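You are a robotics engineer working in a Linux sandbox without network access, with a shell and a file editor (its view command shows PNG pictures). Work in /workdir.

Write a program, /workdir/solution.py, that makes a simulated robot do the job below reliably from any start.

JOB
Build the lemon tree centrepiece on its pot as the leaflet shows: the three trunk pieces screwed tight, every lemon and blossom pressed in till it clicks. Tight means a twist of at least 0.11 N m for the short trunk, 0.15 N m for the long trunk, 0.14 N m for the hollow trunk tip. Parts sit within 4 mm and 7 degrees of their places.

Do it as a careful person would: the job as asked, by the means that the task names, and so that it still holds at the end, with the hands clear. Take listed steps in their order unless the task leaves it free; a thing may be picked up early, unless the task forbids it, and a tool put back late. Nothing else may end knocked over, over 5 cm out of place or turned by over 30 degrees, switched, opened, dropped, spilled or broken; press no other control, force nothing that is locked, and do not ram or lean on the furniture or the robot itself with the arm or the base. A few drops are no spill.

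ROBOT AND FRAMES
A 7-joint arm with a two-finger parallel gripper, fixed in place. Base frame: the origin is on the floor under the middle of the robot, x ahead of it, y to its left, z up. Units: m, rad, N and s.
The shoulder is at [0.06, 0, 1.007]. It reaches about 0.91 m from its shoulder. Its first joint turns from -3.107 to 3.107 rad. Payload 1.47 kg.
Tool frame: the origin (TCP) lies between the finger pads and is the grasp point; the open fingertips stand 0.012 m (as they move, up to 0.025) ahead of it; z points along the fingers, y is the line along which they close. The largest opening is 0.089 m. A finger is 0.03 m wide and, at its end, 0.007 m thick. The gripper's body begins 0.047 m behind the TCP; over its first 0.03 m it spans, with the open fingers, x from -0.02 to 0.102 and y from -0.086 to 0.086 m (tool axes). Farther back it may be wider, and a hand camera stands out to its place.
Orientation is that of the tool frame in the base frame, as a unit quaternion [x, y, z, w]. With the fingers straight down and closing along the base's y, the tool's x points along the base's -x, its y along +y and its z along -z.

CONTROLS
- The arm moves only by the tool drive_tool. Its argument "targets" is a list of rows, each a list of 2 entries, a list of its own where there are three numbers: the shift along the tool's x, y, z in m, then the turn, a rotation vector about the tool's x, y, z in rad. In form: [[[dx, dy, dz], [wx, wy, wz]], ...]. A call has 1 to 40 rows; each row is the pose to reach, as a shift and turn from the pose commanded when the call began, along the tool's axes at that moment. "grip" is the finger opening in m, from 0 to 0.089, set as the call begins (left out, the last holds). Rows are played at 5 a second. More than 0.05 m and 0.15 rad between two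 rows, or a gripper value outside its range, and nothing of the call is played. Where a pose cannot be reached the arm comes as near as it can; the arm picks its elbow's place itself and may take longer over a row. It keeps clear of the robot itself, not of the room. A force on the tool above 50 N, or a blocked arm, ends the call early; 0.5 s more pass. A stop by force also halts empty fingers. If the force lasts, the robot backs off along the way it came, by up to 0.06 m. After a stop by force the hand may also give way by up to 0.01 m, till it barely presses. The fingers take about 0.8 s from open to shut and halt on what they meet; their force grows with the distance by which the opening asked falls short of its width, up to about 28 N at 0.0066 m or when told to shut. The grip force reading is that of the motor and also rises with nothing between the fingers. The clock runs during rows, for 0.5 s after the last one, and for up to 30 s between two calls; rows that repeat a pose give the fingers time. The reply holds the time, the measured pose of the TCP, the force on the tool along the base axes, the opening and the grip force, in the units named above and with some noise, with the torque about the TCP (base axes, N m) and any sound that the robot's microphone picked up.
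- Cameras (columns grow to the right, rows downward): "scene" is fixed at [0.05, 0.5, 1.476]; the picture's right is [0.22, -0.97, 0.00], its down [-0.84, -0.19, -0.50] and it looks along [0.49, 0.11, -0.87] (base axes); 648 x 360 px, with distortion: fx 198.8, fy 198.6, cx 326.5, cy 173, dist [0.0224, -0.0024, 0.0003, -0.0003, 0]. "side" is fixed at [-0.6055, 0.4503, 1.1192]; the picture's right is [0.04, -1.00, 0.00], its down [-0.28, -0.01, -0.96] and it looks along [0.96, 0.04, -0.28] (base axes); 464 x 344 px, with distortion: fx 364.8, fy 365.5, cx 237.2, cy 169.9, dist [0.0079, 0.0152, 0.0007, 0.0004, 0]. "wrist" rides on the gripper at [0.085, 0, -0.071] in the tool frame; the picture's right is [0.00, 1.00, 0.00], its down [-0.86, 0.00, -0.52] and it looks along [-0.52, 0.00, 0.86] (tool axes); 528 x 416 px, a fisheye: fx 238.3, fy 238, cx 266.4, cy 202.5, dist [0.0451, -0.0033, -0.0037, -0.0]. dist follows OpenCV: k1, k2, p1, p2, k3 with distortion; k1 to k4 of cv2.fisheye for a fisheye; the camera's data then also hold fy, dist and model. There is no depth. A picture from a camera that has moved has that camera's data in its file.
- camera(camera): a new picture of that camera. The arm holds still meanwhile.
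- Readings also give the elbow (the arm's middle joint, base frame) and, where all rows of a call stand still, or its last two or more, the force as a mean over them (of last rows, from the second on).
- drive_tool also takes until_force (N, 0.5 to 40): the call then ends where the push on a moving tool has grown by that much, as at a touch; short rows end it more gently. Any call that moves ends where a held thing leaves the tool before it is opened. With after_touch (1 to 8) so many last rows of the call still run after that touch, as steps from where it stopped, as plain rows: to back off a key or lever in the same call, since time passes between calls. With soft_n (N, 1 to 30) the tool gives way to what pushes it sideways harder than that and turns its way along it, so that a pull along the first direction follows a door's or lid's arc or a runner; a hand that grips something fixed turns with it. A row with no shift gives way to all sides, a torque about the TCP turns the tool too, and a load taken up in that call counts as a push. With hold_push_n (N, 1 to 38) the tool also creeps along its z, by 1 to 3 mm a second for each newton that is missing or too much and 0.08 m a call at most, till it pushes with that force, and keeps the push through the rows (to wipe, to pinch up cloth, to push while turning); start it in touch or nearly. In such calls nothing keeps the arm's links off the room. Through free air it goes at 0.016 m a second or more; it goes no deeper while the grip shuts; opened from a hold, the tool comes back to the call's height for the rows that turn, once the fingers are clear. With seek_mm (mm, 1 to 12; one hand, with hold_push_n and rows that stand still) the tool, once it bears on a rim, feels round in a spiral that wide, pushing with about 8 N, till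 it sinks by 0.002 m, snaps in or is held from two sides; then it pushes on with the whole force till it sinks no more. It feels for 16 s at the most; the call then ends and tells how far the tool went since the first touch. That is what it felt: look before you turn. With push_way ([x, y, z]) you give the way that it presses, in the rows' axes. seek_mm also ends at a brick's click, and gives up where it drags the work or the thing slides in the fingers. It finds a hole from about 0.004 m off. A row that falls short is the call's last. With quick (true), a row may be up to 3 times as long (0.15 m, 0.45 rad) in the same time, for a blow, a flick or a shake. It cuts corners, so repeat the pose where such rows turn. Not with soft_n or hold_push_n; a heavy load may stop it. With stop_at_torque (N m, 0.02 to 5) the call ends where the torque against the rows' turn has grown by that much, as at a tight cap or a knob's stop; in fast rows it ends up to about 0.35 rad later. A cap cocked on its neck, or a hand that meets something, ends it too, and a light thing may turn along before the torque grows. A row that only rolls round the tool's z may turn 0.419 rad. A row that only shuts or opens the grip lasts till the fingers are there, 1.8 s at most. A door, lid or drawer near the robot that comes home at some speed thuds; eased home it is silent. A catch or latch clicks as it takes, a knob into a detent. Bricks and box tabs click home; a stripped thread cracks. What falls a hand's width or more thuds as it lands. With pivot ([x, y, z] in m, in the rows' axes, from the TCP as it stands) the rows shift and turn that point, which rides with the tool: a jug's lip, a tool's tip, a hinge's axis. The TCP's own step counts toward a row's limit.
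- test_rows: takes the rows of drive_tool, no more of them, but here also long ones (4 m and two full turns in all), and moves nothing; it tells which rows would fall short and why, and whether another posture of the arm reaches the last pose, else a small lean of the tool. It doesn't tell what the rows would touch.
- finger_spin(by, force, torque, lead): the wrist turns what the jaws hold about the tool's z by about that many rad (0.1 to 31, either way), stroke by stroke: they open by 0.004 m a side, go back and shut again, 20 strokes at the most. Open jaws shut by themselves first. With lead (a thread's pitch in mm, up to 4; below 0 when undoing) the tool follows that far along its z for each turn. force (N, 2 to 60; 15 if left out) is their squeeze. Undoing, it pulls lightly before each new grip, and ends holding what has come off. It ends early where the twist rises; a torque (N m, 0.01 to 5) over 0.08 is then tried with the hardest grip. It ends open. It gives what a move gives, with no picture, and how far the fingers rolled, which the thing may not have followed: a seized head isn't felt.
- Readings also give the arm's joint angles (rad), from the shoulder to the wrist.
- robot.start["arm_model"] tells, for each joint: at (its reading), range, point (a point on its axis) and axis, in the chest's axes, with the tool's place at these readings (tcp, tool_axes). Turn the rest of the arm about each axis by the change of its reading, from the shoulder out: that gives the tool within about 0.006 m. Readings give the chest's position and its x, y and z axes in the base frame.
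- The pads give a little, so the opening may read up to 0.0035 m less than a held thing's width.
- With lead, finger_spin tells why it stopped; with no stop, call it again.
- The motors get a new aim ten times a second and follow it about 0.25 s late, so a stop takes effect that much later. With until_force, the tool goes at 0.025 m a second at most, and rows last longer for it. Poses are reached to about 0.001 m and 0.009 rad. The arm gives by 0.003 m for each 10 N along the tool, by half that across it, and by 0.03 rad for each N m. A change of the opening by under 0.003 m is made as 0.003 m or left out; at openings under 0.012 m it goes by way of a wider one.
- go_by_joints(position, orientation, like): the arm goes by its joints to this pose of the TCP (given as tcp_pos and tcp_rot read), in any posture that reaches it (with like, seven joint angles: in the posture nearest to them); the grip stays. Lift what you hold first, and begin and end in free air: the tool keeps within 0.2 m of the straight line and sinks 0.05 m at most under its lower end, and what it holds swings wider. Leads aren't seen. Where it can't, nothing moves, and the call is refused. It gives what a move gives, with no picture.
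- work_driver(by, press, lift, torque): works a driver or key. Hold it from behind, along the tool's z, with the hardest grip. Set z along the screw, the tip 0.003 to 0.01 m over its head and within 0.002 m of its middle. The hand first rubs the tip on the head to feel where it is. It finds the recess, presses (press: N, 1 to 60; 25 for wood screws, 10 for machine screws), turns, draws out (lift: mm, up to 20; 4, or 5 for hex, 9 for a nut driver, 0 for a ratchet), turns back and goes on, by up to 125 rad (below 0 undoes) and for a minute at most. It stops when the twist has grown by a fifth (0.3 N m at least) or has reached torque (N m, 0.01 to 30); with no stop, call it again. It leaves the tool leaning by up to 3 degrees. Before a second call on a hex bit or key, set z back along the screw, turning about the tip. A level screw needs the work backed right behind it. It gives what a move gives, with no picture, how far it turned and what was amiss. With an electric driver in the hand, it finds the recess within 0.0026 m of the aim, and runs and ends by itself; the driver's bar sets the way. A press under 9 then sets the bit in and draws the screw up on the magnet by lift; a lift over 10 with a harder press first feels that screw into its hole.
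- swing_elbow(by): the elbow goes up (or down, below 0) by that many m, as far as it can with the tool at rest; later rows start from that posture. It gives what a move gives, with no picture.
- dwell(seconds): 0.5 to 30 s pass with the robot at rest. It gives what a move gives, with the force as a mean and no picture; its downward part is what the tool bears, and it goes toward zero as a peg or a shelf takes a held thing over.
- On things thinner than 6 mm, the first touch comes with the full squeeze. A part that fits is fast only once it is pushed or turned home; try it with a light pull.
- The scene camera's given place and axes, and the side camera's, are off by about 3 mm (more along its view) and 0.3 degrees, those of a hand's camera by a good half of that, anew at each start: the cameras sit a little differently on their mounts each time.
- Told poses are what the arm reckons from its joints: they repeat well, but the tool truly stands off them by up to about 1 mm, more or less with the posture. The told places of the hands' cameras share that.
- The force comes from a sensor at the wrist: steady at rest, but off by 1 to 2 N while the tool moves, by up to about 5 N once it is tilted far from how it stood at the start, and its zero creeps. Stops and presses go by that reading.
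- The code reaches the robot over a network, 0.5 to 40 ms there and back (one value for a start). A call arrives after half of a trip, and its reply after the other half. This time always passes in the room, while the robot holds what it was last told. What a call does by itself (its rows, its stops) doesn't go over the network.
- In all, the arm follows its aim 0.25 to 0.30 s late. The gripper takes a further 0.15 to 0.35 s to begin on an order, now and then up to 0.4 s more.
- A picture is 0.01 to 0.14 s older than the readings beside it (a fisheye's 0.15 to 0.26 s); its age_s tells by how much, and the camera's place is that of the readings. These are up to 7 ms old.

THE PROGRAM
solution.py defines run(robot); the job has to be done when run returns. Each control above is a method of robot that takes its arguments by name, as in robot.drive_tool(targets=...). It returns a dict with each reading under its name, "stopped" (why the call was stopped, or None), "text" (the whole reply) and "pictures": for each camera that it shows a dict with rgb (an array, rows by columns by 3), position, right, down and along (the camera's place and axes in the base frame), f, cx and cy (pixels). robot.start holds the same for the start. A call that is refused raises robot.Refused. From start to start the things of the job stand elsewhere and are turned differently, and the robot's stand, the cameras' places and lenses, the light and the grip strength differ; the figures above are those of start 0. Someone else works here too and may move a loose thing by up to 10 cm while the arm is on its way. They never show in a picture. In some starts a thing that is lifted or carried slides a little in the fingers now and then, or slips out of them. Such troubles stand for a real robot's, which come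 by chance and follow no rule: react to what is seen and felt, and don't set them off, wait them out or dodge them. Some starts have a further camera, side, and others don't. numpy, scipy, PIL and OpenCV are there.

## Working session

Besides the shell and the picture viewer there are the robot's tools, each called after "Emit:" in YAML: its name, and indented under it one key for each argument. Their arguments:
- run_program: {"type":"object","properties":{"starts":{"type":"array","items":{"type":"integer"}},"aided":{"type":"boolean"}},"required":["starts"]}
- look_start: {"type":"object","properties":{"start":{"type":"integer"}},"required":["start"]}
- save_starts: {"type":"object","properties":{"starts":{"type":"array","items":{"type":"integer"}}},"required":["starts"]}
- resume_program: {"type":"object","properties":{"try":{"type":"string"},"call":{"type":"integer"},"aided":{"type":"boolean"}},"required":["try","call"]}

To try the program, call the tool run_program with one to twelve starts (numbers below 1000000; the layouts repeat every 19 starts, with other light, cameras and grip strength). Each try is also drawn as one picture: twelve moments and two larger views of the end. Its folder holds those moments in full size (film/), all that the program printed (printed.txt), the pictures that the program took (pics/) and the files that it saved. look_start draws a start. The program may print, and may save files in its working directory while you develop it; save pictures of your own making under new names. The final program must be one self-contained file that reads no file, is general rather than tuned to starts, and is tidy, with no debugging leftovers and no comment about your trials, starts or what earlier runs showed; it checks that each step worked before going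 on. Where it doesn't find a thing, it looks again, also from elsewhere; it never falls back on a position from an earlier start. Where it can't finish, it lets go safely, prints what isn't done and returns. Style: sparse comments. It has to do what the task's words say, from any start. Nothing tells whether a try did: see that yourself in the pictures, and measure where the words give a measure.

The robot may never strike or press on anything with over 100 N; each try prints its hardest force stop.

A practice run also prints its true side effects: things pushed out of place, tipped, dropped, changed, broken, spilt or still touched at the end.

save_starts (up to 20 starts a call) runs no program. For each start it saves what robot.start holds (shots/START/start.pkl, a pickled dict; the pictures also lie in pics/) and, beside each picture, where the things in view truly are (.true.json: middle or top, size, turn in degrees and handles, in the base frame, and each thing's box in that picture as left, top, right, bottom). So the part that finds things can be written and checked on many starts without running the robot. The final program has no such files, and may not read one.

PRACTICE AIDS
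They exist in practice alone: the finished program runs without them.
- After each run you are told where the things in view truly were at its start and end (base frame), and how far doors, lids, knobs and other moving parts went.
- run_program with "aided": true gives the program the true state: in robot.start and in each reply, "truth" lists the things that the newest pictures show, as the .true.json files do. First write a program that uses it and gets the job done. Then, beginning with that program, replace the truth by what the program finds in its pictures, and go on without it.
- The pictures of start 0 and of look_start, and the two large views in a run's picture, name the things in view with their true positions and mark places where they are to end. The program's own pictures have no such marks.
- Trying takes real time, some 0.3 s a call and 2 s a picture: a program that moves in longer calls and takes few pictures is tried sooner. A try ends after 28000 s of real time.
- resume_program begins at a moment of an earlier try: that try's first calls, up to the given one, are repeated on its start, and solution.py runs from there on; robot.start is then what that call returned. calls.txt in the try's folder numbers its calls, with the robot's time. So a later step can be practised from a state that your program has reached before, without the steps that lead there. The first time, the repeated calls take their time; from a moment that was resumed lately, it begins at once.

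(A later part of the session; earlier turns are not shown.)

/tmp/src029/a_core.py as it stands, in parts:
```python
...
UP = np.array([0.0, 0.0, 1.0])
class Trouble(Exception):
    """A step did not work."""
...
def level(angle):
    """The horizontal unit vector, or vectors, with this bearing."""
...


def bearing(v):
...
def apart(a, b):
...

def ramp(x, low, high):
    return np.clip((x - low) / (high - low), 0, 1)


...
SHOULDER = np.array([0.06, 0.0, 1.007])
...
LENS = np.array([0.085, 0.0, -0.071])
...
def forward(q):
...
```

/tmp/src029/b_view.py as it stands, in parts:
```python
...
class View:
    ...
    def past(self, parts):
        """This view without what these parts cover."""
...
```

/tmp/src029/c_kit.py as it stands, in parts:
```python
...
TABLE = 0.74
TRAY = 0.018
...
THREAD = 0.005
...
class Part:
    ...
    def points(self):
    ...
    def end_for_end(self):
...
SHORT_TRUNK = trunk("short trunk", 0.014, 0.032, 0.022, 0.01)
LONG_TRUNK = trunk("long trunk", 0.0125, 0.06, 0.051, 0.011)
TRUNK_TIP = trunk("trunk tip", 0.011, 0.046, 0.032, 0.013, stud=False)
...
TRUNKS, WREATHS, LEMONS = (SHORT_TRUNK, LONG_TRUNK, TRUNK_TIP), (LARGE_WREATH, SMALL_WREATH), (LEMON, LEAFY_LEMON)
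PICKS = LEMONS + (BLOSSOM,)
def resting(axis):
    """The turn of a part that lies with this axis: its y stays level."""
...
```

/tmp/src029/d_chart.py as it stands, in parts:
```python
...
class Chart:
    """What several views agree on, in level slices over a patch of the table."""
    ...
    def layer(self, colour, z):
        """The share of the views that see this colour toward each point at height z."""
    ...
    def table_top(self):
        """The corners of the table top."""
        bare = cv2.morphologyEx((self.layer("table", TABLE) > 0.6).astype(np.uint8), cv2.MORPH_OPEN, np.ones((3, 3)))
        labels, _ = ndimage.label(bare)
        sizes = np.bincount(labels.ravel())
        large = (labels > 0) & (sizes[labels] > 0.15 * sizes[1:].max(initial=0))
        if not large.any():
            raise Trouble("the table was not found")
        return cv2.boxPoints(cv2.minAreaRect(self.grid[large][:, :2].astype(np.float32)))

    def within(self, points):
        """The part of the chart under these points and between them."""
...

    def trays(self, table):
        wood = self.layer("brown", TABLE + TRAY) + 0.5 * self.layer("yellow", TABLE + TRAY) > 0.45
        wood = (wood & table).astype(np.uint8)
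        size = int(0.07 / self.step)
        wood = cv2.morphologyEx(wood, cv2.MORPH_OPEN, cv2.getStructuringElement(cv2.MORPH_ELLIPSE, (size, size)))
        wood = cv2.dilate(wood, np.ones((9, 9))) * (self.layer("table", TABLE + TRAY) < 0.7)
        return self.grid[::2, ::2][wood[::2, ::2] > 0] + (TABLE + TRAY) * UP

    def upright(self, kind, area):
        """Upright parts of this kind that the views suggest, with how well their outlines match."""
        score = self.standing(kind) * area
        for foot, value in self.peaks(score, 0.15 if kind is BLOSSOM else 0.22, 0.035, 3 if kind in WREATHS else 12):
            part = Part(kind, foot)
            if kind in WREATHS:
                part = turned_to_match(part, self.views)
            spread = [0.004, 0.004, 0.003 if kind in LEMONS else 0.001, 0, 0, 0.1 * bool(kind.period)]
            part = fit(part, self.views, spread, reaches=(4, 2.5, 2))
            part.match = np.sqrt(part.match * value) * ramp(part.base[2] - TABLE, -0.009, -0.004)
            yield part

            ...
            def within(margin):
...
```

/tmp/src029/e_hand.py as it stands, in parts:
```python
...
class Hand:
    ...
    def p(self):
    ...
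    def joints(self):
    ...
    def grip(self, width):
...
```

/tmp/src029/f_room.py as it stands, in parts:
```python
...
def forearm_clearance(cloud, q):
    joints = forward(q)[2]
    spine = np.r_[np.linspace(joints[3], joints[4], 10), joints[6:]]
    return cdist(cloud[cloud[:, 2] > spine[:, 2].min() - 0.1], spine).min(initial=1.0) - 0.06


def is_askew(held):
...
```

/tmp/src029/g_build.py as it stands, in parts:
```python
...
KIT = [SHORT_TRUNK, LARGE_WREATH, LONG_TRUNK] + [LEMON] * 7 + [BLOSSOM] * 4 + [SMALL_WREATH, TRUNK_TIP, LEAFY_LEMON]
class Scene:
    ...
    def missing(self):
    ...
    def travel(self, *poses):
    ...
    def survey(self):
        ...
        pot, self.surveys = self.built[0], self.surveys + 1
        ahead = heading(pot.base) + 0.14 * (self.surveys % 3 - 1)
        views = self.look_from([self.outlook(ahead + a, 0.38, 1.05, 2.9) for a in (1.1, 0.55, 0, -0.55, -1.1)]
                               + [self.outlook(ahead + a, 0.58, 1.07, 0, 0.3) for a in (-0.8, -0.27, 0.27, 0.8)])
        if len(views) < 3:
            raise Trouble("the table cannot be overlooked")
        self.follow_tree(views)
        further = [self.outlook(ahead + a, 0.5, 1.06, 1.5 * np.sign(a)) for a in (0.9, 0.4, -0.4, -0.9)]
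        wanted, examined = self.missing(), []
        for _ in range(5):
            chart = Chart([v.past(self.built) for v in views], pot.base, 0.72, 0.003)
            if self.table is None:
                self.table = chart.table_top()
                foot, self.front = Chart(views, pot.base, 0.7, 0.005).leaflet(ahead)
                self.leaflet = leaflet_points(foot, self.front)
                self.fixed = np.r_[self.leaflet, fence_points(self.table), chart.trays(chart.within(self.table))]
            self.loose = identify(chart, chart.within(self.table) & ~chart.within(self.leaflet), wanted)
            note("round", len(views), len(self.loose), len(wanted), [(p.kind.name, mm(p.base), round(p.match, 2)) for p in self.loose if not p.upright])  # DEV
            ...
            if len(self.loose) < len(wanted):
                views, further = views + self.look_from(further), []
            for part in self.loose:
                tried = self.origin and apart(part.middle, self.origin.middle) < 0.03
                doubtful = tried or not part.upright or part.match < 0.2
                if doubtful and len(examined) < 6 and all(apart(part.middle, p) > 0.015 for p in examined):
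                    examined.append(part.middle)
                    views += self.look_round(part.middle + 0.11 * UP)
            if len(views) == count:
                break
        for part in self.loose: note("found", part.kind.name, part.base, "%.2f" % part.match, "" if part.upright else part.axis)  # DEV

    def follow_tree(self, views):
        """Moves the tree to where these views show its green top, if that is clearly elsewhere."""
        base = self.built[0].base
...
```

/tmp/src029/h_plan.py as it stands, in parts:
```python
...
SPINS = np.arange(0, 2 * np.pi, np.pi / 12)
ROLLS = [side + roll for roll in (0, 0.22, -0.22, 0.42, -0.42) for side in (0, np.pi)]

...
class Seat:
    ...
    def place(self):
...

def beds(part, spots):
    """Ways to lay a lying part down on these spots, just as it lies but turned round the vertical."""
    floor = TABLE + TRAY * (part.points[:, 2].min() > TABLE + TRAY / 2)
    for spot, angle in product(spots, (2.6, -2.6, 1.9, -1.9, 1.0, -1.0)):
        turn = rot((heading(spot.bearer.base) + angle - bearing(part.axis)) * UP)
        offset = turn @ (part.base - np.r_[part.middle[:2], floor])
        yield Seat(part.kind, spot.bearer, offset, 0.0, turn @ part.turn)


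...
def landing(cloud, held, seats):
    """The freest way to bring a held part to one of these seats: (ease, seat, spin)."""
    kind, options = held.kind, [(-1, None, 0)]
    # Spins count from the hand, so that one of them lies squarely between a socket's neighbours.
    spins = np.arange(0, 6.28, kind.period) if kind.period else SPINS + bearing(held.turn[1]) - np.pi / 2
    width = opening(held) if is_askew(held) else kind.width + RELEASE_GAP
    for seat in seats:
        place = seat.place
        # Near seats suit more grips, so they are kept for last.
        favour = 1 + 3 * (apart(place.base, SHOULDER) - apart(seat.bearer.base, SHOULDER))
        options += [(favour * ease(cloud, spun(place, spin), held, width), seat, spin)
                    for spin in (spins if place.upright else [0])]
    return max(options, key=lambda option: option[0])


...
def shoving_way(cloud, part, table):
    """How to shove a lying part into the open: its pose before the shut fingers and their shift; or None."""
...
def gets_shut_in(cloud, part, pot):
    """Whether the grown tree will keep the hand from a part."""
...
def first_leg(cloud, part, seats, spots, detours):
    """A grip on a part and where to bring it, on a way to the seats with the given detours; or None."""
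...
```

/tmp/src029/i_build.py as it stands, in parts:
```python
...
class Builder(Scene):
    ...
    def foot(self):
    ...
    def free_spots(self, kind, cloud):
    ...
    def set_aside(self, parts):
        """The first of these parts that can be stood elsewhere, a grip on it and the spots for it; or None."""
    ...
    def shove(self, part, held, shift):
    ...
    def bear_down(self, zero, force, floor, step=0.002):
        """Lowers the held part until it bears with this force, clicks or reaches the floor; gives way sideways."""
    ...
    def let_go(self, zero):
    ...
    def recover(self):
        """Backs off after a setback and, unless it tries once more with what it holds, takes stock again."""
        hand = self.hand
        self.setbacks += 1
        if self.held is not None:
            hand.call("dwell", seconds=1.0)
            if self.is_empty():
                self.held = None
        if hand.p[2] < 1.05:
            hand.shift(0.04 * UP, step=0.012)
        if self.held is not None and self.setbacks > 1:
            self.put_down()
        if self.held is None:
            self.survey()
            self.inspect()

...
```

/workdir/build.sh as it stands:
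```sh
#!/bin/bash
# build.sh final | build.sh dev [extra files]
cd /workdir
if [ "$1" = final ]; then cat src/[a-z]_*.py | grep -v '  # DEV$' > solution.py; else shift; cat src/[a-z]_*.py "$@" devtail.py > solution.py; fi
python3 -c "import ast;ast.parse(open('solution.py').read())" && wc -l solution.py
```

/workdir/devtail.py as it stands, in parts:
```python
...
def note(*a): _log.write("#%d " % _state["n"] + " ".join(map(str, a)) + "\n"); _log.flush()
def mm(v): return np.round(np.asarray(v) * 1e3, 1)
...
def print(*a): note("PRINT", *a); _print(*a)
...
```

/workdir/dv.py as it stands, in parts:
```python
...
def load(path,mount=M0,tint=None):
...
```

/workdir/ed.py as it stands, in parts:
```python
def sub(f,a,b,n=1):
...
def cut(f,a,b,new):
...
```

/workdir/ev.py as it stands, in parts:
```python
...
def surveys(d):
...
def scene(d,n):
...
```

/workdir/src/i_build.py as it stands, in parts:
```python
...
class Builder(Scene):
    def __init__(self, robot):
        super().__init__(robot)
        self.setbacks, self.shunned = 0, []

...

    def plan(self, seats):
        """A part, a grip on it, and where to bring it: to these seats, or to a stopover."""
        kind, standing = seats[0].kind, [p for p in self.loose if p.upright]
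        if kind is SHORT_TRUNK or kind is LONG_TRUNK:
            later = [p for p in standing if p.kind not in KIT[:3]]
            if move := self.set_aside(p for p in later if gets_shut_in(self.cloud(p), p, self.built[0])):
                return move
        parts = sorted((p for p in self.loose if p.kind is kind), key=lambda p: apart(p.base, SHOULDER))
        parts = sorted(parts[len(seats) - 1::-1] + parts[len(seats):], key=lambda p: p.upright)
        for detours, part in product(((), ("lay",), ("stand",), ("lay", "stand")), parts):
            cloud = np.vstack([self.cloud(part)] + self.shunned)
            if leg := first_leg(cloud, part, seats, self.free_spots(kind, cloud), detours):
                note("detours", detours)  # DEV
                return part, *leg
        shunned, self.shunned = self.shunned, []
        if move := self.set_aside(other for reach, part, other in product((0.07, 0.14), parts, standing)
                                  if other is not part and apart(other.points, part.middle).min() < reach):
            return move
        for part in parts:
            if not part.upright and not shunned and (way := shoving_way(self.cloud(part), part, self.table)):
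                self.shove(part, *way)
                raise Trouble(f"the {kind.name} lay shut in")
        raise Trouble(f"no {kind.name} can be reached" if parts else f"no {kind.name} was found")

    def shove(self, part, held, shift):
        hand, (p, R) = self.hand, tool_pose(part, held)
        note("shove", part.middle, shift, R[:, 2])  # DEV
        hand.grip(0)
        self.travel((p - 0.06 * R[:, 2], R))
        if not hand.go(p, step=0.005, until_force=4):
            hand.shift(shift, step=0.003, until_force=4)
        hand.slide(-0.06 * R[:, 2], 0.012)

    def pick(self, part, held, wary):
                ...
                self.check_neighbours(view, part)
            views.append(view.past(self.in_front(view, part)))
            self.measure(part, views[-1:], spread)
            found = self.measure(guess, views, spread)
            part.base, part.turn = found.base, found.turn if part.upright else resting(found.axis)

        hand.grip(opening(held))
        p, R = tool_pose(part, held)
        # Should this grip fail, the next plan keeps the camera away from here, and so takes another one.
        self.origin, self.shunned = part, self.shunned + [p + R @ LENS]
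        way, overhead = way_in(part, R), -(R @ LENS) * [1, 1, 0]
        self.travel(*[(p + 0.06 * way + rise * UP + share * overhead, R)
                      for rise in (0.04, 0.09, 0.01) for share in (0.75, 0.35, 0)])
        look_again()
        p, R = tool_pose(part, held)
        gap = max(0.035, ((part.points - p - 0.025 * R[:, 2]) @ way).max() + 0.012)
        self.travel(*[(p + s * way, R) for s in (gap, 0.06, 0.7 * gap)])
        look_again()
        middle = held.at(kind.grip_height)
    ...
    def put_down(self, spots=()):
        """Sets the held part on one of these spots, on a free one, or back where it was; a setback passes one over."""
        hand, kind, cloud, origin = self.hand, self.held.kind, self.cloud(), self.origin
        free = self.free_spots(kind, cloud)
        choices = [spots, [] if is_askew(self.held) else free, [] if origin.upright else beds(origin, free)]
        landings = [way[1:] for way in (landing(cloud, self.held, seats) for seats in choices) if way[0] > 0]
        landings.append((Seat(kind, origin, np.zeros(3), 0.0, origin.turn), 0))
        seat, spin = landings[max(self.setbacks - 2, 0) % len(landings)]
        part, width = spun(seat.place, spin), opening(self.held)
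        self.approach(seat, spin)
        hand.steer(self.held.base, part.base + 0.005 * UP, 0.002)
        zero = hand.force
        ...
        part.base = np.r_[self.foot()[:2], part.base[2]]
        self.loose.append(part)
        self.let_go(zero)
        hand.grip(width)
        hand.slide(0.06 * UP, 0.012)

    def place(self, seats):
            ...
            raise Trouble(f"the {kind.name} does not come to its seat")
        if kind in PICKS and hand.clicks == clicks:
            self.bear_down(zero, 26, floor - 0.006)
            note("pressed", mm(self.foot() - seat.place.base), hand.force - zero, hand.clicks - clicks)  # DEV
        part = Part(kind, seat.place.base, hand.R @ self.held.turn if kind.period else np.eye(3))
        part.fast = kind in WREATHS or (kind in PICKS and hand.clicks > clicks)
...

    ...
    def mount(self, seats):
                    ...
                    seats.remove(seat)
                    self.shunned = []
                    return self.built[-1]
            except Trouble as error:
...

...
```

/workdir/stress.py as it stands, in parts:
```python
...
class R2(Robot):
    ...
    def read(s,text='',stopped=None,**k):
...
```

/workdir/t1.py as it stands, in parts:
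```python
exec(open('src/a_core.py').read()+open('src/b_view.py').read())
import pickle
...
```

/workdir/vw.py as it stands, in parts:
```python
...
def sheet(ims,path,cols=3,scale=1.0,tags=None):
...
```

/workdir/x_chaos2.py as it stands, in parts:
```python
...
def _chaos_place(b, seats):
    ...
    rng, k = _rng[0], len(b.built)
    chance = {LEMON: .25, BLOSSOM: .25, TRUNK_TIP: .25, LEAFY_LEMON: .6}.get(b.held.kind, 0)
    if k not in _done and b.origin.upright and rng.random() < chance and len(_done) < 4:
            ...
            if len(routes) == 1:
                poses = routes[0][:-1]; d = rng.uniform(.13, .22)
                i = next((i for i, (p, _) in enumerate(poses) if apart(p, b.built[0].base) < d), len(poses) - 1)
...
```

View /workdir/v/a.png

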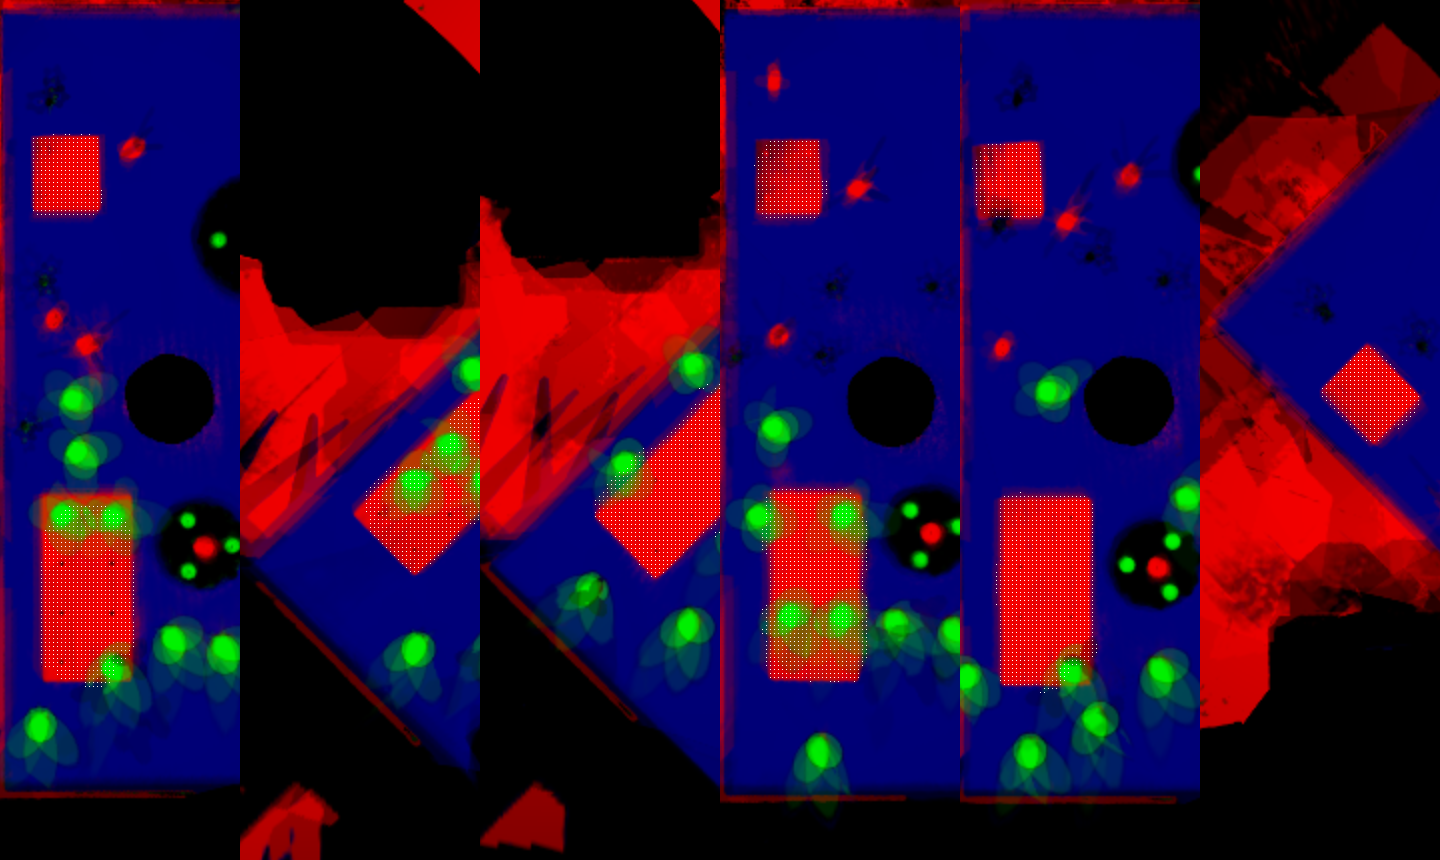

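```bash
cd /workdir; cat > t4.py <<'E'
from ev import *
L={}
for d in sorted(glob.glob('runs/02[569]_*')):
    n=surveys(d)[0]; V,built,T=scene(d,n); ch=Chart([v.past(built) for v in V],built[0].base,.72,.003); tab=ch.table_top()
    L[d]=[ch.layer(c,TABLE+TRAY) for c in('table','yellow','brown')]+[ch.within(tab)]
pickle.dump(L,open('/tmp/trays.pkl','wb'))
E
python3 t4.py; cat > t5.py <<'E'
from dv import *
L=pickle.load(open('/tmp/trays.pkl','rb')); ims=[]
for d,(tb,ye,br,area) in L.items():
    wood=((br+ye>0.55)&area).astype(np.uint8); size=23
    wood=cv2.morphologyEx(wood,cv2.MORPH_OPEN,cv2.getStructuringElement(cv2.MORPH_ELLIPSE,(size,size)))
    labels,n=ndimage.label(cv2.dilate(wood,np.ones((9,9)))*(br>0.45)*area+wood)
    im=(255*np.dstack([tb*.5,ye,br])).astype(np.uint8); out=[]
    for i in range(1,n+1):
        pts=np.argwhere((labels==i)&(br>.45))[:,::-1]
        if len(pts)>500:
            r=cv2.minAreaRect(pts); out.append(np.round(np.sort(r[1])*3).tolist()); cv2.polylines(im,[cv2.boxPoints(r).round().astype(int)],True,(255,255,255))
    print(d[-2:],out,end='; ')
    ims.append(im[40:440,100:340])
sheet(ims[12:],'v/a.png',6)
E
python3 t5.py
```

```text
63 [[99.0, 117.0], [137.0, 282.0]]; 64 [[102.0, 117.0], [139.0, 287.0]]; 65 [[104.0, 119.0], [144.0, 284.0]]; 66 [[100.0, 115.0], [141.0, 283.0]]; 67 [[102.0, 117.0], [141.0, 282.0]]; 68 [[102.0, 114.0], [142.0, 283.0]]; 69 [[99.0, 117.0], [138.0, 285.0]]; 70 [[99.0, 111.0], [138.0, 288.0]]; 71 [[99.0, 114.0], [138.0, 288.0]]; 72 [[104.0, 119.0], [138.0, 284.0]]; 73 [[102.0, 114.0], [138.0, 285.0]]; 74 [[100.0, 117.0], [134.0, 282.0]]; 75 [[102.0, 117.0], [138.0, 285.0]]; 76 [[104.0, 117.0], [142.0, 286.0]]; 77 [[106.0, 119.0], [140.0, 286.0]]; 78 [[101.0, 117.0], [132.0, 279.0]]; 79 [[102.0, 117.0], [139.0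, 283.0]]; 80 [[102.0, 114.0], [138.0, 282.0]]; 81 [[102.0, 114.0], [142.0, 285.0]]; 82 [[99.0, 117.0], [138.0, 282.0]]; 83 [[102.0, 119.0], [136.0, 286.0]]; 84 [[104.0, 117.0], [142.0, 284.0]]; 85 [[100.0, 117.0], [140.0, 284.0]]; 86 [[99.0, 111.0], [138.0, 282.0]]; 87 [[102.0, 117.0], [142.0, 285.0]]; 88 [[99.0, 114.0], [138.0, 282.0]]; 89 [[99.0, 114.0], [138.0, 285.0]]; 90 [[96.0, 114.0], [141.0, 288.0]]; 91 [[102.0, 121.0], [139.0, 283.0]]; 92 [[105.0, 117.0], [138.0, 282.0]]; 
```

View /workdir/v/a.png

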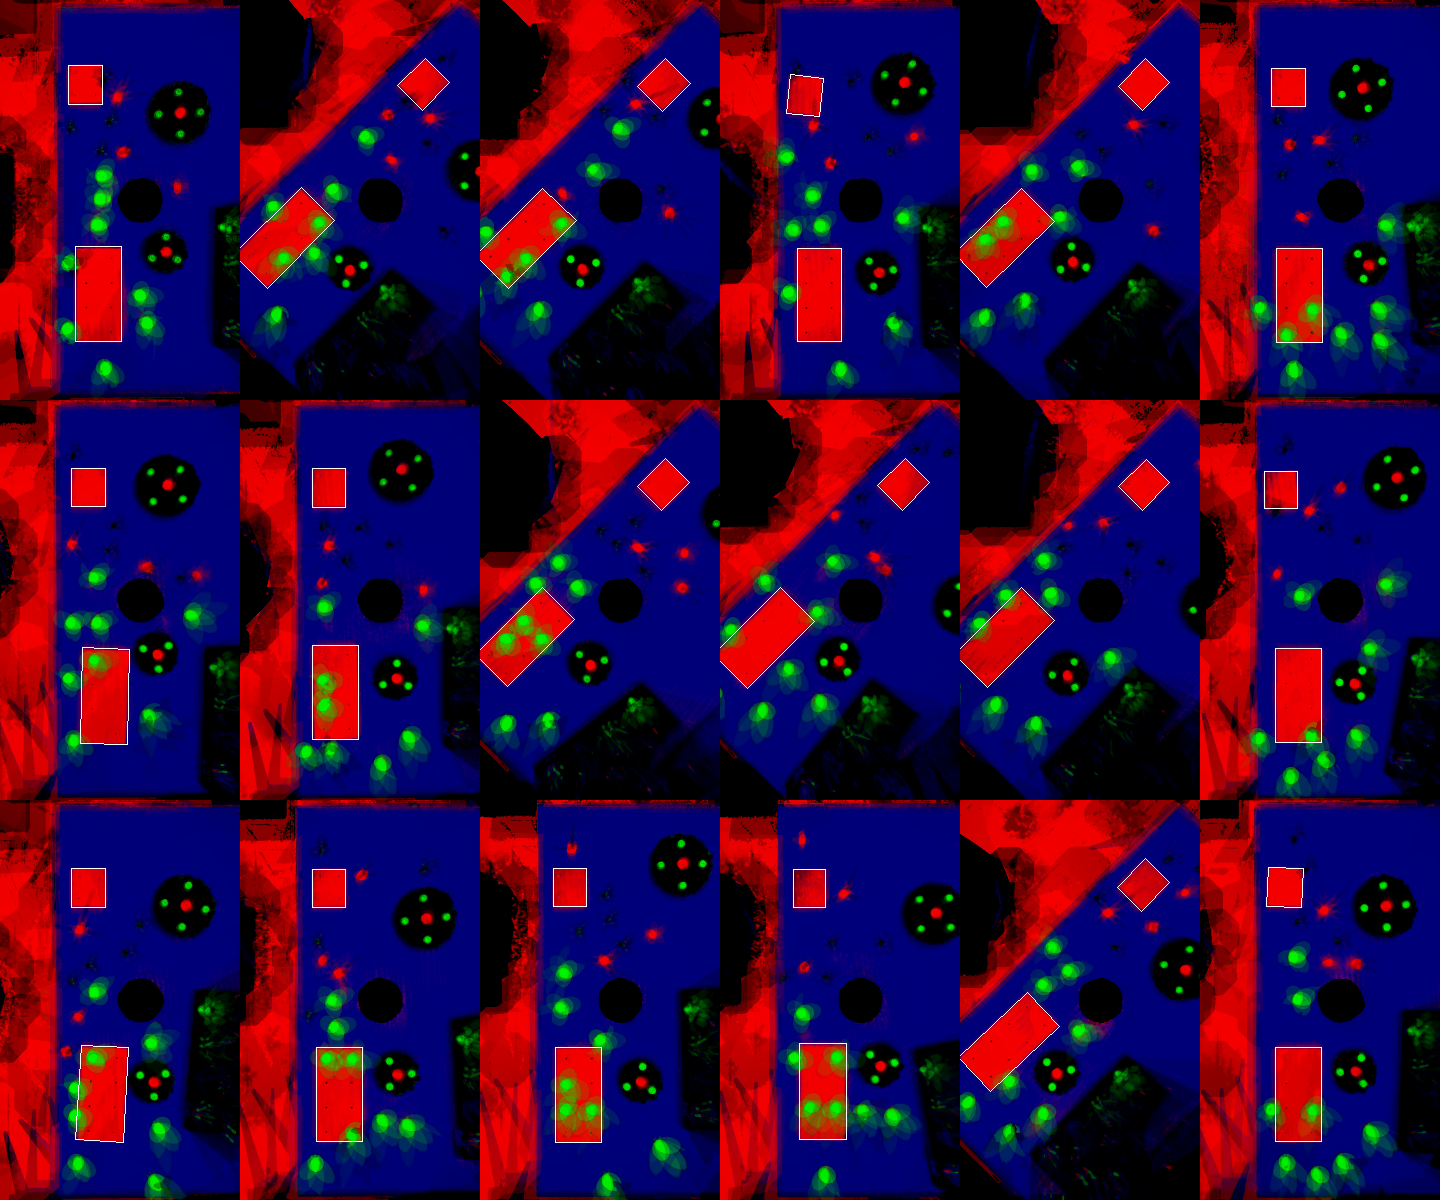

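```bash
cd /workdir; cat > e1.py <<'E'
from ed import *
cut('d_chart.py','    def trays(self, table):','    def upright(self, kind, area):','''    def trays(self, table):
        """Points all over the tops of the wooden trays, in which lemons may stand."""
        brown, size = self.layer("brown", TABLE + TRAY) * table, int(0.07 / self.step)
        cores = cv2.morphologyEx((brown + self.layer("yellow", TABLE + TRAY) > 0.55).astype(np.uint8), cv2.MORPH_OPEN,
                                 cv2.getStructuringElement(cv2.MORPH_ELLIPSE, (size, size)))
        labels, count = ndimage.label(cv2.dilate(cores, np.ones((9, 9))))
        tops = np.zeros_like(table)
        for wood in (self.grid[(labels == i + 1) & (brown > 0.45)] for i in range(count)):
            if len(wood) > size ** 2:
                tops |= self.within(rectangle(wood))
        return self.grid[::2, ::2][tops[::2, ::2]] + (TABLE + TRAY) * UP

''')
sub('d_chart.py','return cv2.boxPoints(cv2.minAreaRect(self.grid[large][:, :2].astype(np.float32)))','return rectangle(self.grid[large])')
sub('a_core.py','''def ramp(x, low, high):''','''def rectangle(points):
    """The corners of the smallest rectangle round these points, seen from above."""
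    return cv2.boxPoints(cv2.minAreaRect(points[:, :2].astype(np.float32)))


def ramp(x, low, high):''')
cut('f_room.py','    joints = forward(q)[2]','    return cdist(cloud[cloud','''    joints, axes = forward(q)[2:]
    bulge = np.linspace(joints[4] - 0.2 * axes[4], joints[4] - 0.042 * axes[5], 7)
    spine = np.r_[np.linspace(joints[3], joints[4], 10), bulge, joints[6:]]
''')
cut('h_plan.py','def beds(part, spots):','    floor = TABLE + TRAY','''def beds(part, spots):
    """Ways to lay a part down on these spots; one that lies is only turned round the vertical."""
    if part.upright:
        part = Part(part.kind, (TABLE + part.kind.width / 2) * UP, resting(level(0)))
''')
sub('h_plan.py','SPINS + bearing(held.turn[1]) - np.pi / 2','SPINS - bearing(held.turn[1])')
sub('h_plan.py','for spin in (spins if place.upright else [0])]','for spin in (spins if place.upright else [0] if seat.turn is None else [0, *spins[6::12]])]')
sub('h_plan.py','[0] if seat.turn is None else [0, *spins[6::12]]','[0, *spins[6::12]]')
sub('h_plan.py','''ROLLS = [''','''DETOURS = ((), ("lay",), ("stand",), ("lay", "stand"))
ROLLS = [''')
sub('g_build.py','''        wanted, examined = self.missing(), []
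''','''        wanted, examined, earlier = self.missing(), [], self.loose
''')
sub('g_build.py','''            if len(views) == count:
                break
''','''            if len(views) == count:
                break
        # The trunk tip's ends look alike: it is taken to point as it did.
        self.loose = [p.end_for_end() if any(p.kind is q.kind is TRUNK_TIP and p.axis @ q.axis < -0.3 for q in earlier)
                      else p for p in self.loose]
''')
sub('i_build.py','self.setbacks, self.shunned = 0, []','self.setbacks, self.tries, self.tip_reversed = 0, [], False')
cut('i_build.py','    def plan(self, seats):','    def shove(','''    def shunned(self, part):
        """Where the camera was in earlier grips on a part; keeping it away from there makes for another grip."""
        return [lens for middle, lens in self.tries if apart(middle, part.middle) < 0.03]

    def rank(self, detours, part):
        """Lying parts come first. Near the pot too little of them shows, so those are laid in the open if possible."""
        screened = not part.upright and apart(part.middle, self.built[0].base) < 0.15
        return len(self.shunned(part)) + 2.5 * part.upright, screened and "lay" not in detours

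    def plan(self, seats):
        """A part, a grip on it, and where to bring it: to these seats, or to a stopover."""
        kind, standing = seats[0].kind, [p for p in self.loose if p.upright]
        if kind is SHORT_TRUNK or kind is LONG_TRUNK:
            later = [p for p in standing if p.kind not in KIT[:3]]
            if move := self.set_aside(p for p in later if gets_shut_in(self.cloud(p), p, self.built[0])):
                return move
        parts = sorted((p for p in self.loose if p.kind is kind), key=lambda p: apart(p.base, SHOULDER))
        parts = parts[len(seats) - 1::-1] + parts[len(seats):]
        for detours, part in sorted(product(DETOURS, parts), key=lambda way: self.rank(*way)):
            cloud = np.vstack([self.cloud(part)] + self.shunned(part))
            spots = self.free_spots(kind, cloud)
            goal = list(beds(part, spots)) if self.tip_reversed and part.upright else seats
            if leg := first_leg(cloud, part, goal, spots, detours):
                note("detours", detours)  # DEV
                return part, *leg
        untried, self.tries = [p for p in parts if not self.shunned(p)], []
        if move := self.set_aside(other for reach, part, other in product((0.07, 0.14), parts, standing)
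                                  if other is not part and apart(other.points, part.middle).min() < reach):
            return move
        for part in untried:
            if not part.upright and (way := shoving_way(self.cloud(part), part, self.table)):
                self.shove(part, *way)
                raise Trouble(f"the {kind.name} lay shut in")
        raise Trouble(f"no {kind.name} can be reached" if parts else f"no {kind.name} was found")

''')
sub('i_build.py','''        # Should this grip fail, the next plan keeps the camera away from here, and so takes another one.
        self.origin, self.shunned = part, self.shunned + [p + R @ LENS]
''','''        self.origin, self.tries = part, self.tries + [(part.middle, p + R @ LENS)]
''')
sub('i_build.py','''                    self.shunned = []
''','''                    self.tries = [t for t in self.tries if any(apart(t[0], p.middle) < 0.03 for p in self.loose)]
''')
sub('i_build.py','''[spots, [] if is_askew(self.held) else free, [] if origin.upright else beds(origin, free)]''','''[spots, [] if origin.upright else beds(origin, free), [] if is_askew(self.held) else free]''')
sub('i_build.py','''        self.loose.append(part)
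        self.let_go(zero)
''','''        if self.tip_reversed and kind is TRUNK_TIP and not part.upright:
            part, self.tip_reversed = part.end_for_end(), False
        self.loose.append(part)
        self.let_go(zero)
''')
sub('i_build.py','''        if kind in PICKS and hand.clicks == clicks:
            self.bear_down(zero, 26, floor - 0.006)
            note("pressed", mm(self.foot() - seat.place.base), hand.force - zero, hand.clicks - clicks)  # DEV
''','''        if kind is TRUNK_TIP and self.foot()[2] < floor + 0.3 * THREAD:
            self.tip_reversed, self.setbacks = True, 1
            raise Trouble("the trunk tip meets no thread, so it is upside down")
        if kind in PICKS and hand.clicks == clicks:
            astray = apart(self.foot(), seat.place.base) > 0.003
            self.bear_down(zero, 26, floor - 0.006)
            note("pressed", mm(self.foot() - seat.place.base), hand.force - zero, hand.clicks - clicks)  # DEV
            if astray and hand.clicks == clicks:
                raise Trouble(f"the {kind.name} has missed its socket")
''')
E
python3 e1.py; grep -n "shunned\|ATTEMPTS" mock.py stress.py devtail.py x_chaos2.py; cat stress.py | head -70
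```

```text
x_chaos2.py:33:ATTEMPTS = 7
"""Random toppled parts at random stages, on the kinematic stand-in. stress.py first last"""
from mock import *
import mock
ORDER=[SHORT_TRUNK,LARGE_WREATH,LONG_TRUNK]+[LEMON]*4+[BLOSSOM]*4+[SMALL_WREATH,TRUNK_TIP]+[LEMON]*3+[LEAFY_LEMON]
SCENES=sorted(f[11:-4] for f in glob.glob('/tmp/scene_*.pkl'))
NEAR=int(os.environ.get('NEAR',0))
class Done(Exception): pass
class R2(Robot):
    events=None
    def go_by_joints(s,position,orientation,like):
        r=Robot.go_by_joints(s,position,orientation,like); s.q=np.array(like); r['joint angles']=s.q; return r
    def read(s,text='',stopped=None,**k):
        q=getattr(s,'q',None); r=Robot.read(s,text,stopped,**k); return r
    def drive_tool(s,targets,grip=None,**k):
        B=mock.B; q=s.q.copy(); cloud=B.cloud(B.origin if B.held is None else None)
        for d,w in targets[::-2][::-1]:
            p,R=s.p+s.R@d,s.R@rot(w); n=posture(p,R,q)
            if n is None: s.events.append('short@%s'%np.round(q,1)); break
            q=n
            if np.linalg.norm(targets[-1][0])>.02 and s.floor is None and B.built[-1].fast and (B.held is None or p[2]>.83):
                if clearance(cloud,p,R,s.w,None)<=0: s.events.append('HIT%s'%np.round(p,3)); break
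        return Robot.drive_tool(s,targets,grip,**k)
def case(seed,verbose=False):
    rng=np.random.default_rng(seed); name=SCENES[seed%len(SCENES)]; pot,leaf,front,table,trays,parts=scene_of(name)
    robot=R2(); robot.events=ev=[]; B=mock.B=Builder(robot); log=[]
    G['note']=lambda *a: log.append(' '.join(map(str,a))) if a[0] in('plan','detours') else None
    G['print']=lambda *a: ev.append(str(a[1])[:24])
    class V:
        def __init__(s): s.tcp,s.tool,s.eye,s.round_fingers=robot.p,robot.R,robot.p,None
        def past(s,a): return s
        limited_to=past
    B.hand.look=V; G['fit']=lambda g,*a,**k:Part(g.kind,g.base+(0 if B.held is not None or g.fast or g.base[2]>.8 else rng.normal(0,.001,3)*[1,1,.3]),g.turn,.8); G['is_gone']=lambda *a:False; G['trace']=lambda *a:(np.zeros((1,3)),0,0,np.zeros(1))
    B.find_pot=lambda:None; B.calibrate_on=lambda p:None; B.survey=lambda:B.travel(*[B.outlook(heading(pot)+a,.38,1.05,2.9) for a in (-1.1,1.1,0)])
    B.built=[Part(POT,pot,fast=True)]; B.front=front; B.table=table; B.fixed=np.r_[leaflet_points(leaf,front),fence_points(table),trays]; B.loose=[copy(p) for p in parts]
    ap=B.approach
    def approach(seat,spin): robot.floor=None; ap(seat,spin); robot.floor=seat.place.base[2]+THREAD*(seat.kind in TRUNKS and seat.entry>0)
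    B.approach=approach; lg=B.let_go
    def let_go(z): lg(z); robot.floor=None
    B.let_go=let_go
    sh=B.shove
    def shove(part,held,shift): ev.append('SHOVE'); robot.floor=0; sh(part,held,shift); robot.floor=None; part.base=part.base+.9*shift
    B.shove=shove
    stage=int(rng.choice([0,2,3,4,5,6,7,8,9,10,12,13,14,15,16,16])); mount=B.mount; info={}
    def fake(seats):
        kind=seats[0].kind; k=len(B.built)-1
        parts=sorted((p for p in B.loose if p.kind is kind),key=lambda p:apart(p.base,SHOULDER)); part=parts[min(len(seats),len(parts))-1]
        if k<stage:
            seat=max(seats,key=lambda s:apart(s.place.base,SHOULDER)); seats.remove(seat); B.loose.remove(part); p=seat.place; p.fast=True; B.built.append(p); return p
        others=B.cloud(part); h,slope=kind.rests[rng.integers(len(kind.rests))]
        for _ in range(200):
            c=part.base+rng.uniform(.03,.13)*level(rng.uniform(0,6.3)); a=rng.uniform(0,6.3)
            if NEAR:
                az=heading(pot)+np.pi+rng.normal(0,1.2); c=pot+rng.choice([rng.uniform(.07,.095),rng.uniform(.095,.15)])*level(az)
                if rng.random()<.6: a=az+rng.choice([-1,1])*np.pi/2+rng.normal(0,.25)
            floor=TABLE+TRAY*(len(trays)>0 and apart(trays,c).min()<.006)
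            new=Part(kind,np.r_[c[:2],floor+h]-kind.middle*level(a),resting(level(a)*np.cos(slope)+np.sin(slope)*UP))
            near=others[(apart(others,c)<.1)&(others[:,2]>floor+.002)]
            if cv2.pointPolygonTest(table,(float(c[0]),float(c[1])),True)>.04 and cdist(near,new.points).min(initial=1)>(.0015 if NEAR else .004) and apart(new.points,pot).min()>.06 and (c-leaf)@level(front)<-.03: break
        part.base,part.turn=new.base,new.turn; info.update(kind=kind.name,r=apart(c,SHOULDER),rel=wrap(a-heading(c)),gap=cdist(near,new.points).min(initial=1),tree=apart(c,pot),az=wrap(bearing(c-pot)-heading(pot)-np.pi),tan=abs(wrap(a-bearing(c-pot),np.pi)))
        while part in B.loose or any(not p.upright for p in B.loose):
            mount(seats)
            if not seats: break
        raise Done
    B.mount=fake; t=time.time()
    try: B.build()
    except Done: res='ok'
    except Trouble as e: res='FAIL %s'%e
    if any(not p.upright for p in B.loose): res+=' LEFT'
    builtins.print(seed,name[-2:],'k%d'%stage,res,info['kind'][:5],'r%.2f rel%.1f gap%.3f tree%.3f az%.1f tan%.1f'%(info['r'],info['rel'],info['gap'],info['tree'],info['az'],info['tan']),'%.0fs'%(time.time()-t),[l[8:] for l in log if l.startswith('detours') and '()' not in l],re.findall(r'tilt (\S+)',' '.join(log))[-2:],ev[:6],flush=True)
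    return B
```

```bash
cd /workdir; cat > e1.py <<'E'
from ed import *
sub('i_build.py','''        if kind is TRUNK_TIP and self.foot()[2] < floor + 0.3 * THREAD:
            self.tip_reversed, self.setbacks = True, 1
''','''        self.tip_reversed = kind is TRUNK_TIP and self.foot()[2] < floor + 0.3 * THREAD
        if self.tip_reversed:
''')
sub('i_build.py','if self.held is not None and self.setbacks > 1:','if self.held is not None and (self.setbacks > 1 or self.tip_reversed):')
s=open('stress.py').read()
s=s.replace("robot.floor=seat.place.base[2]+THREAD*(seat.kind in TRUNKS and seat.entry>0)","robot.floor=seat.place.base[2]+THREAD*(seat.kind in TRUNKS and seat.entry>0 and not (seat.kind is TRUNK_TIP and wrong and wrong.pop()))")
s=s.replace("    ap=B.approach\n","    ap=B.approach; wrong=[1]*int(os.environ.get('WRONG',0))\n")
s=s.replace("mount=B.mount; info={}","stage=12 if wrong else stage; mount=B.mount; info={}")
s=s.replace("        part.base,part.turn=new.base,new.turn; info","        if not os.environ.get('STAND'): part.base,part.turn=new.base,new.turn\n        info")
open('stress.py','w').write(s)
E
python3 e1.py; tail -4 stress.py; (WRONG=1 timeout 280 python3 stress.py 0 8 > /tmp/s1.txt 2>&1 &  WRONG=1 STAND=1 timeout 280 python3 stress.py 10 18 > /tmp/s2.txt 2>&1; wait); cut -c1-220 /tmp/s1.txt /tmp/s2.txt
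```

```text
    return B

if __name__=='__main__':
    for seed in range(int(sys.argv[1]),int(sys.argv[2])): case(seed)
0 21 k12 ok trunk r0.56 rel-0.0 gap1.000 tree0.229 az1.8 tan0.9 7s [] ['-1.20', '-0.90'] ['the trunk tip meets no t', 'short@[-0.1 -0.2  0.   2.2  2.8 -0.3 -2.2]']
1 27 k12 ok trunk r0.47 rel-1.0 gap0.077 tree0.156 az0.7 tan1.3 7s [] ['0.75', '-1.35'] ['the trunk tip meets no t']
2 32 k12 ok trunk r0.58 rel0.7 gap1.000 tree0.280 az1.6 tan1.4 7s [] ['-1.20', '0.75'] ['the trunk tip meets no t']
3 38 k12 ok trunk r0.50 rel3.1 gap0.114 tree0.179 az1.0 tan1.3 6s [] ['0.75', '-1.35'] ['the trunk tip meets no t', 'short@[ 0.8  0.4  0.   1.9  0.1  0.2 -0.2]']
4 39 k12 ok trunk r0.49 rel-0.4 gap0.011 tree0.098 az-0.5 tan0.2 13s ["('lay',)", "('lay',)"] ['-0.90', '-0.90'] ['the trunk tip meets no t']
5 41 k12 FAIL no grip brings the trunk tip to its seat trunk r0.39 rel2.4 gap1.000 tree0.338 az0.8 tan0.9 43s ["('stand',)", "('stand',)", "('stand',)", "('stand',)", "('stand',)", "('stand',)", "('stand',)", "('stand',)
6 42 k12 ok trunk r0.44 rel1.9 gap0.023 tree0.188 az-0.7 tan0.2 6s [] ['0.90', '-1.05'] ['the trunk tip meets no t', 'short@[-0.2  0.2  0.   2.1 -1.8 -0.1  1.8]']
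7 43 k12 ok trunk r0.72 rel1.5 gap0.017 tree0.157 az2.9 tan1.4 9s ["('lay',)"] ['1.20', '-1.57'] ['the trunk tip meets no t', 'short@[-0.3  0.7  0.   1.7 -0.1  0.2 -0.3]']
10 47 k12 FAIL no grip brings the trunk tip to its seat trunk r0.38 rel-2.8 gap0.079 tree0.168 az0.3 tan0.1 29s ["('stand',)", "('stand',)", "('stand',)", "('stand',)", "('stand',)", "('stand',)", "('stand',)", "('stand'
11 48 k12 FAIL no grip brings the trunk tip to its seat trunk r0.36 rel0.4 gap0.105 tree0.179 az0.4 tan0.1 37s ["('stand',)", "('stand',)", "('stand',)", "('stand',)", "('stand',)", "('stand',)", "('stand',)", "('stand',
12 49 k12 FAIL no grip brings the trunk tip to its seat trunk r0.45 rel0.7 gap1.000 tree0.217 az-0.9 tan1.2 37s ["('stand',)", "('stand',)", "('stand',)", "('stand',)", "('stand',)", "('stand',)", "('stand',)", "('stand'
13 50 k12 FAIL no grip brings the trunk tip to its seat trunk r0.38 rel1.8 gap0.026 tree0.261 az0.7 tan0.6 32s ["('stand',)", "('stand',)", "('stand',)", "('stand',)", "('stand',)", "('stand',)", "('stand',)", "('stand',
14 73 k12 FAIL no grip brings the trunk tip to its seat trunk r0.50 rel-0.8 gap0.113 tree0.184 az1.0 tan1.0 36s ["('stand',)", "('stand',)", "('stand',)", "('stand',)", "('stand',)", "('stand',)", "('stand',)", "('stand'
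15 21 k12 FAIL no grip brings the trunk tip to its seat trunk r0.56 rel0.4 gap0.057 tree0.139 az2.3 tan1.1 31s ["('stand',)", "('stand',)", "('stand',)", "('stand',)", "('stand',)", "('stand',)", "('stand',)", "('stand',
16 27 k12 FAIL no grip brings the trunk tip to its seat trunk r0.42 rel1.6 gap1.000 tree0.215 az0.6 tan0.7 38s ["('stand',)", "('stand',)", "('stand',)", "('stand',)", "('stand',)", "('stand',)", "('stand',)", "('stand',
```

```bash
cd /workdir; cat > e1.py <<'E'
from ed import *
cut('h_plan.py','''    if part.upright:
        part = Part(part.kind, (TABLE''','    for spot, angle in product(spots','''    floor = TABLE + TRAY * (part.points[:, 2].min() > TABLE + TRAY / 2)
    if part.upright:
        part = Part(part.kind, (floor + part.kind.radius + part.kind.grip_depth) * UP, resting(level(0)))
''')
s=open('stress.py').read()
s=s.replace("B.survey=lambda:B.travel(","B.survey=lambda:[p.base.__setitem__(2,.751) for p in B.loose if p.kind is TRUNK_TIP and not p.upright and p.base[2]<.768]+[0] and B.travel(")
open('stress.py','w').write(s)
E
python3 e1.py; (WRONG=1 timeout 280 python3 stress.py 5 10 > /tmp/s1.txt 2>&1 &  WRONG=1 STAND=1 timeout 280 python3 stress.py 10 18 > /tmp/s2.txt 2>&1; wait); cut -c1-220 /tmp/s1.txt /tmp/s2.txt
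```

```text
5 41 k12 ok trunk r0.39 rel2.4 gap1.000 tree0.338 az0.8 tan0.9 21s [] ['0.30', '-1.20'] ['the trunk tip meets no t']
6 42 k12 ok trunk r0.44 rel1.9 gap0.023 tree0.188 az-0.7 tan0.2 8s [] ['0.90', '-1.05'] ['the trunk tip meets no t', 'short@[-0.2  0.2  0.   2.1 -1.8 -0.1  1.8]']
7 43 k12 ok trunk r0.72 rel1.5 gap0.017 tree0.157 az2.9 tan1.4 14s ["('lay',)"] ['1.20', '-1.57'] ['the trunk tip meets no t', 'short@[-0.3  0.7  0.   1.7 -0.1  0.2 -0.3]']
8 44 k12 ok trunk r0.59 rel-1.6 gap0.020 tree0.110 az-2.4 tan1.0 33s ["('lay',)"] ['-0.90', '-1.20'] ['the trunk tip meets no t']
9 46 k12 ok trunk r0.40 rel-1.2 gap0.032 tree0.306 az0.7 tan0.7 9s [] ['0.75', '-1.35'] ['the trunk tip meets no t', 'short@[ 0.8  0.4  0.   1.9  0.1  0.2 -0.2]']
10 47 k12 ok trunk r0.38 rel-2.8 gap0.079 tree0.168 az0.3 tan0.1 10s [] ['0.30', '-1.20'] ['the trunk tip meets no t']
11 48 k12 ok trunk r0.36 rel0.4 gap0.105 tree0.179 az0.4 tan0.1 9s [] ['0.30', '-1.05'] ['the trunk tip meets no t', 'short@[-0.1 -0.   0.   2.3 -1.5 -0.1  1.2]']
12 49 k12 ok trunk r0.45 rel0.7 gap1.000 tree0.217 az-0.9 tan1.2 16s ["('lay',)"] ['1.05', '1.05'] ['the trunk tip meets no t']
13 50 k12 ok trunk r0.38 rel1.8 gap0.026 tree0.261 az0.7 tan0.6 9s [] ['0.30', '-1.05'] ['the trunk tip meets no t']
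14 73 k12 ok trunk r0.50 rel-0.8 gap0.113 tree0.184 az1.0 tan1.0 9s [] ['0.30', '-1.20'] ['the trunk tip meets no t']
15 21 k12 ok trunk r0.56 rel0.4 gap0.057 tree0.139 az2.3 tan1.1 13s [] ['0.30', '-1.05'] ['the trunk tip meets no t']
16 27 k12 ok trunk r0.42 rel1.6 gap1.000 tree0.215 az0.6 tan0.7 11s [] ['0.30', '-1.20'] ['the trunk tip meets no t', 'short@[ 1.1 -0.1  0.   2.1  2.4 -0.2 -2.3]']
17 32 k12 ok trunk r0.51 rel2.3 gap1.000 tree0.222 az1.4 tan0.5 11s [] ['0.30', '-1.05'] ['the trunk tip meets no t', 'short@[ 0.3 -0.3  0.   2.3  2.8 -0.1 -3. ]']
```

```bash
cd /workdir; (NEAR=1 timeout 500 python3 stress.py 100 130 > /tmp/s1.txt 2>&1 &  timeout 500 python3 stress.py 200 240 > /tmp/s2.txt 2>&1; wait); wc -l /tmp/s1.txt /tmp/s2.txt; grep -h 'FAIL\|LEFT\|HIT\|SHOVE\|Error' /tmp/s1.txt /tmp/s2.txt | cut -c1-200
```

```text
  27 /tmp/s1.txt
  40 /tmp/s2.txt
  67 total
113 44 k5 ok LEFT lemon r0.48 rel-3.1 gap0.007 tree0.095 az1.2 tan1.3 7s [] ['0.15', '0.15'] []
```

```bash
cd /workdir; sed -e 's/chance = {LEMON: .25, BLOSSOM: .25, TRUNK_TIP: .25, LEAFY_LEMON: .6}.get(b.held.kind, 0)/chance = {LEMON: .15, BLOSSOM: .12, TRUNK_TIP: .55, LEAFY_LEMON: .6}.get(b.held.kind, .12)/; s/uniform(.13, .22)/uniform(.13, .26)/; s/ATTEMPTS = 7/ATTEMPTS = 9/' x_chaos2.py > x_chaos3.py; ./build.sh dev x_chaos3.py; python3 -c "import ast;ast.parse(open('solution.py').read())"; rm -rf /tmp/src030; cp -r src /tmp/src030
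```

```text
1869 solution.py
```

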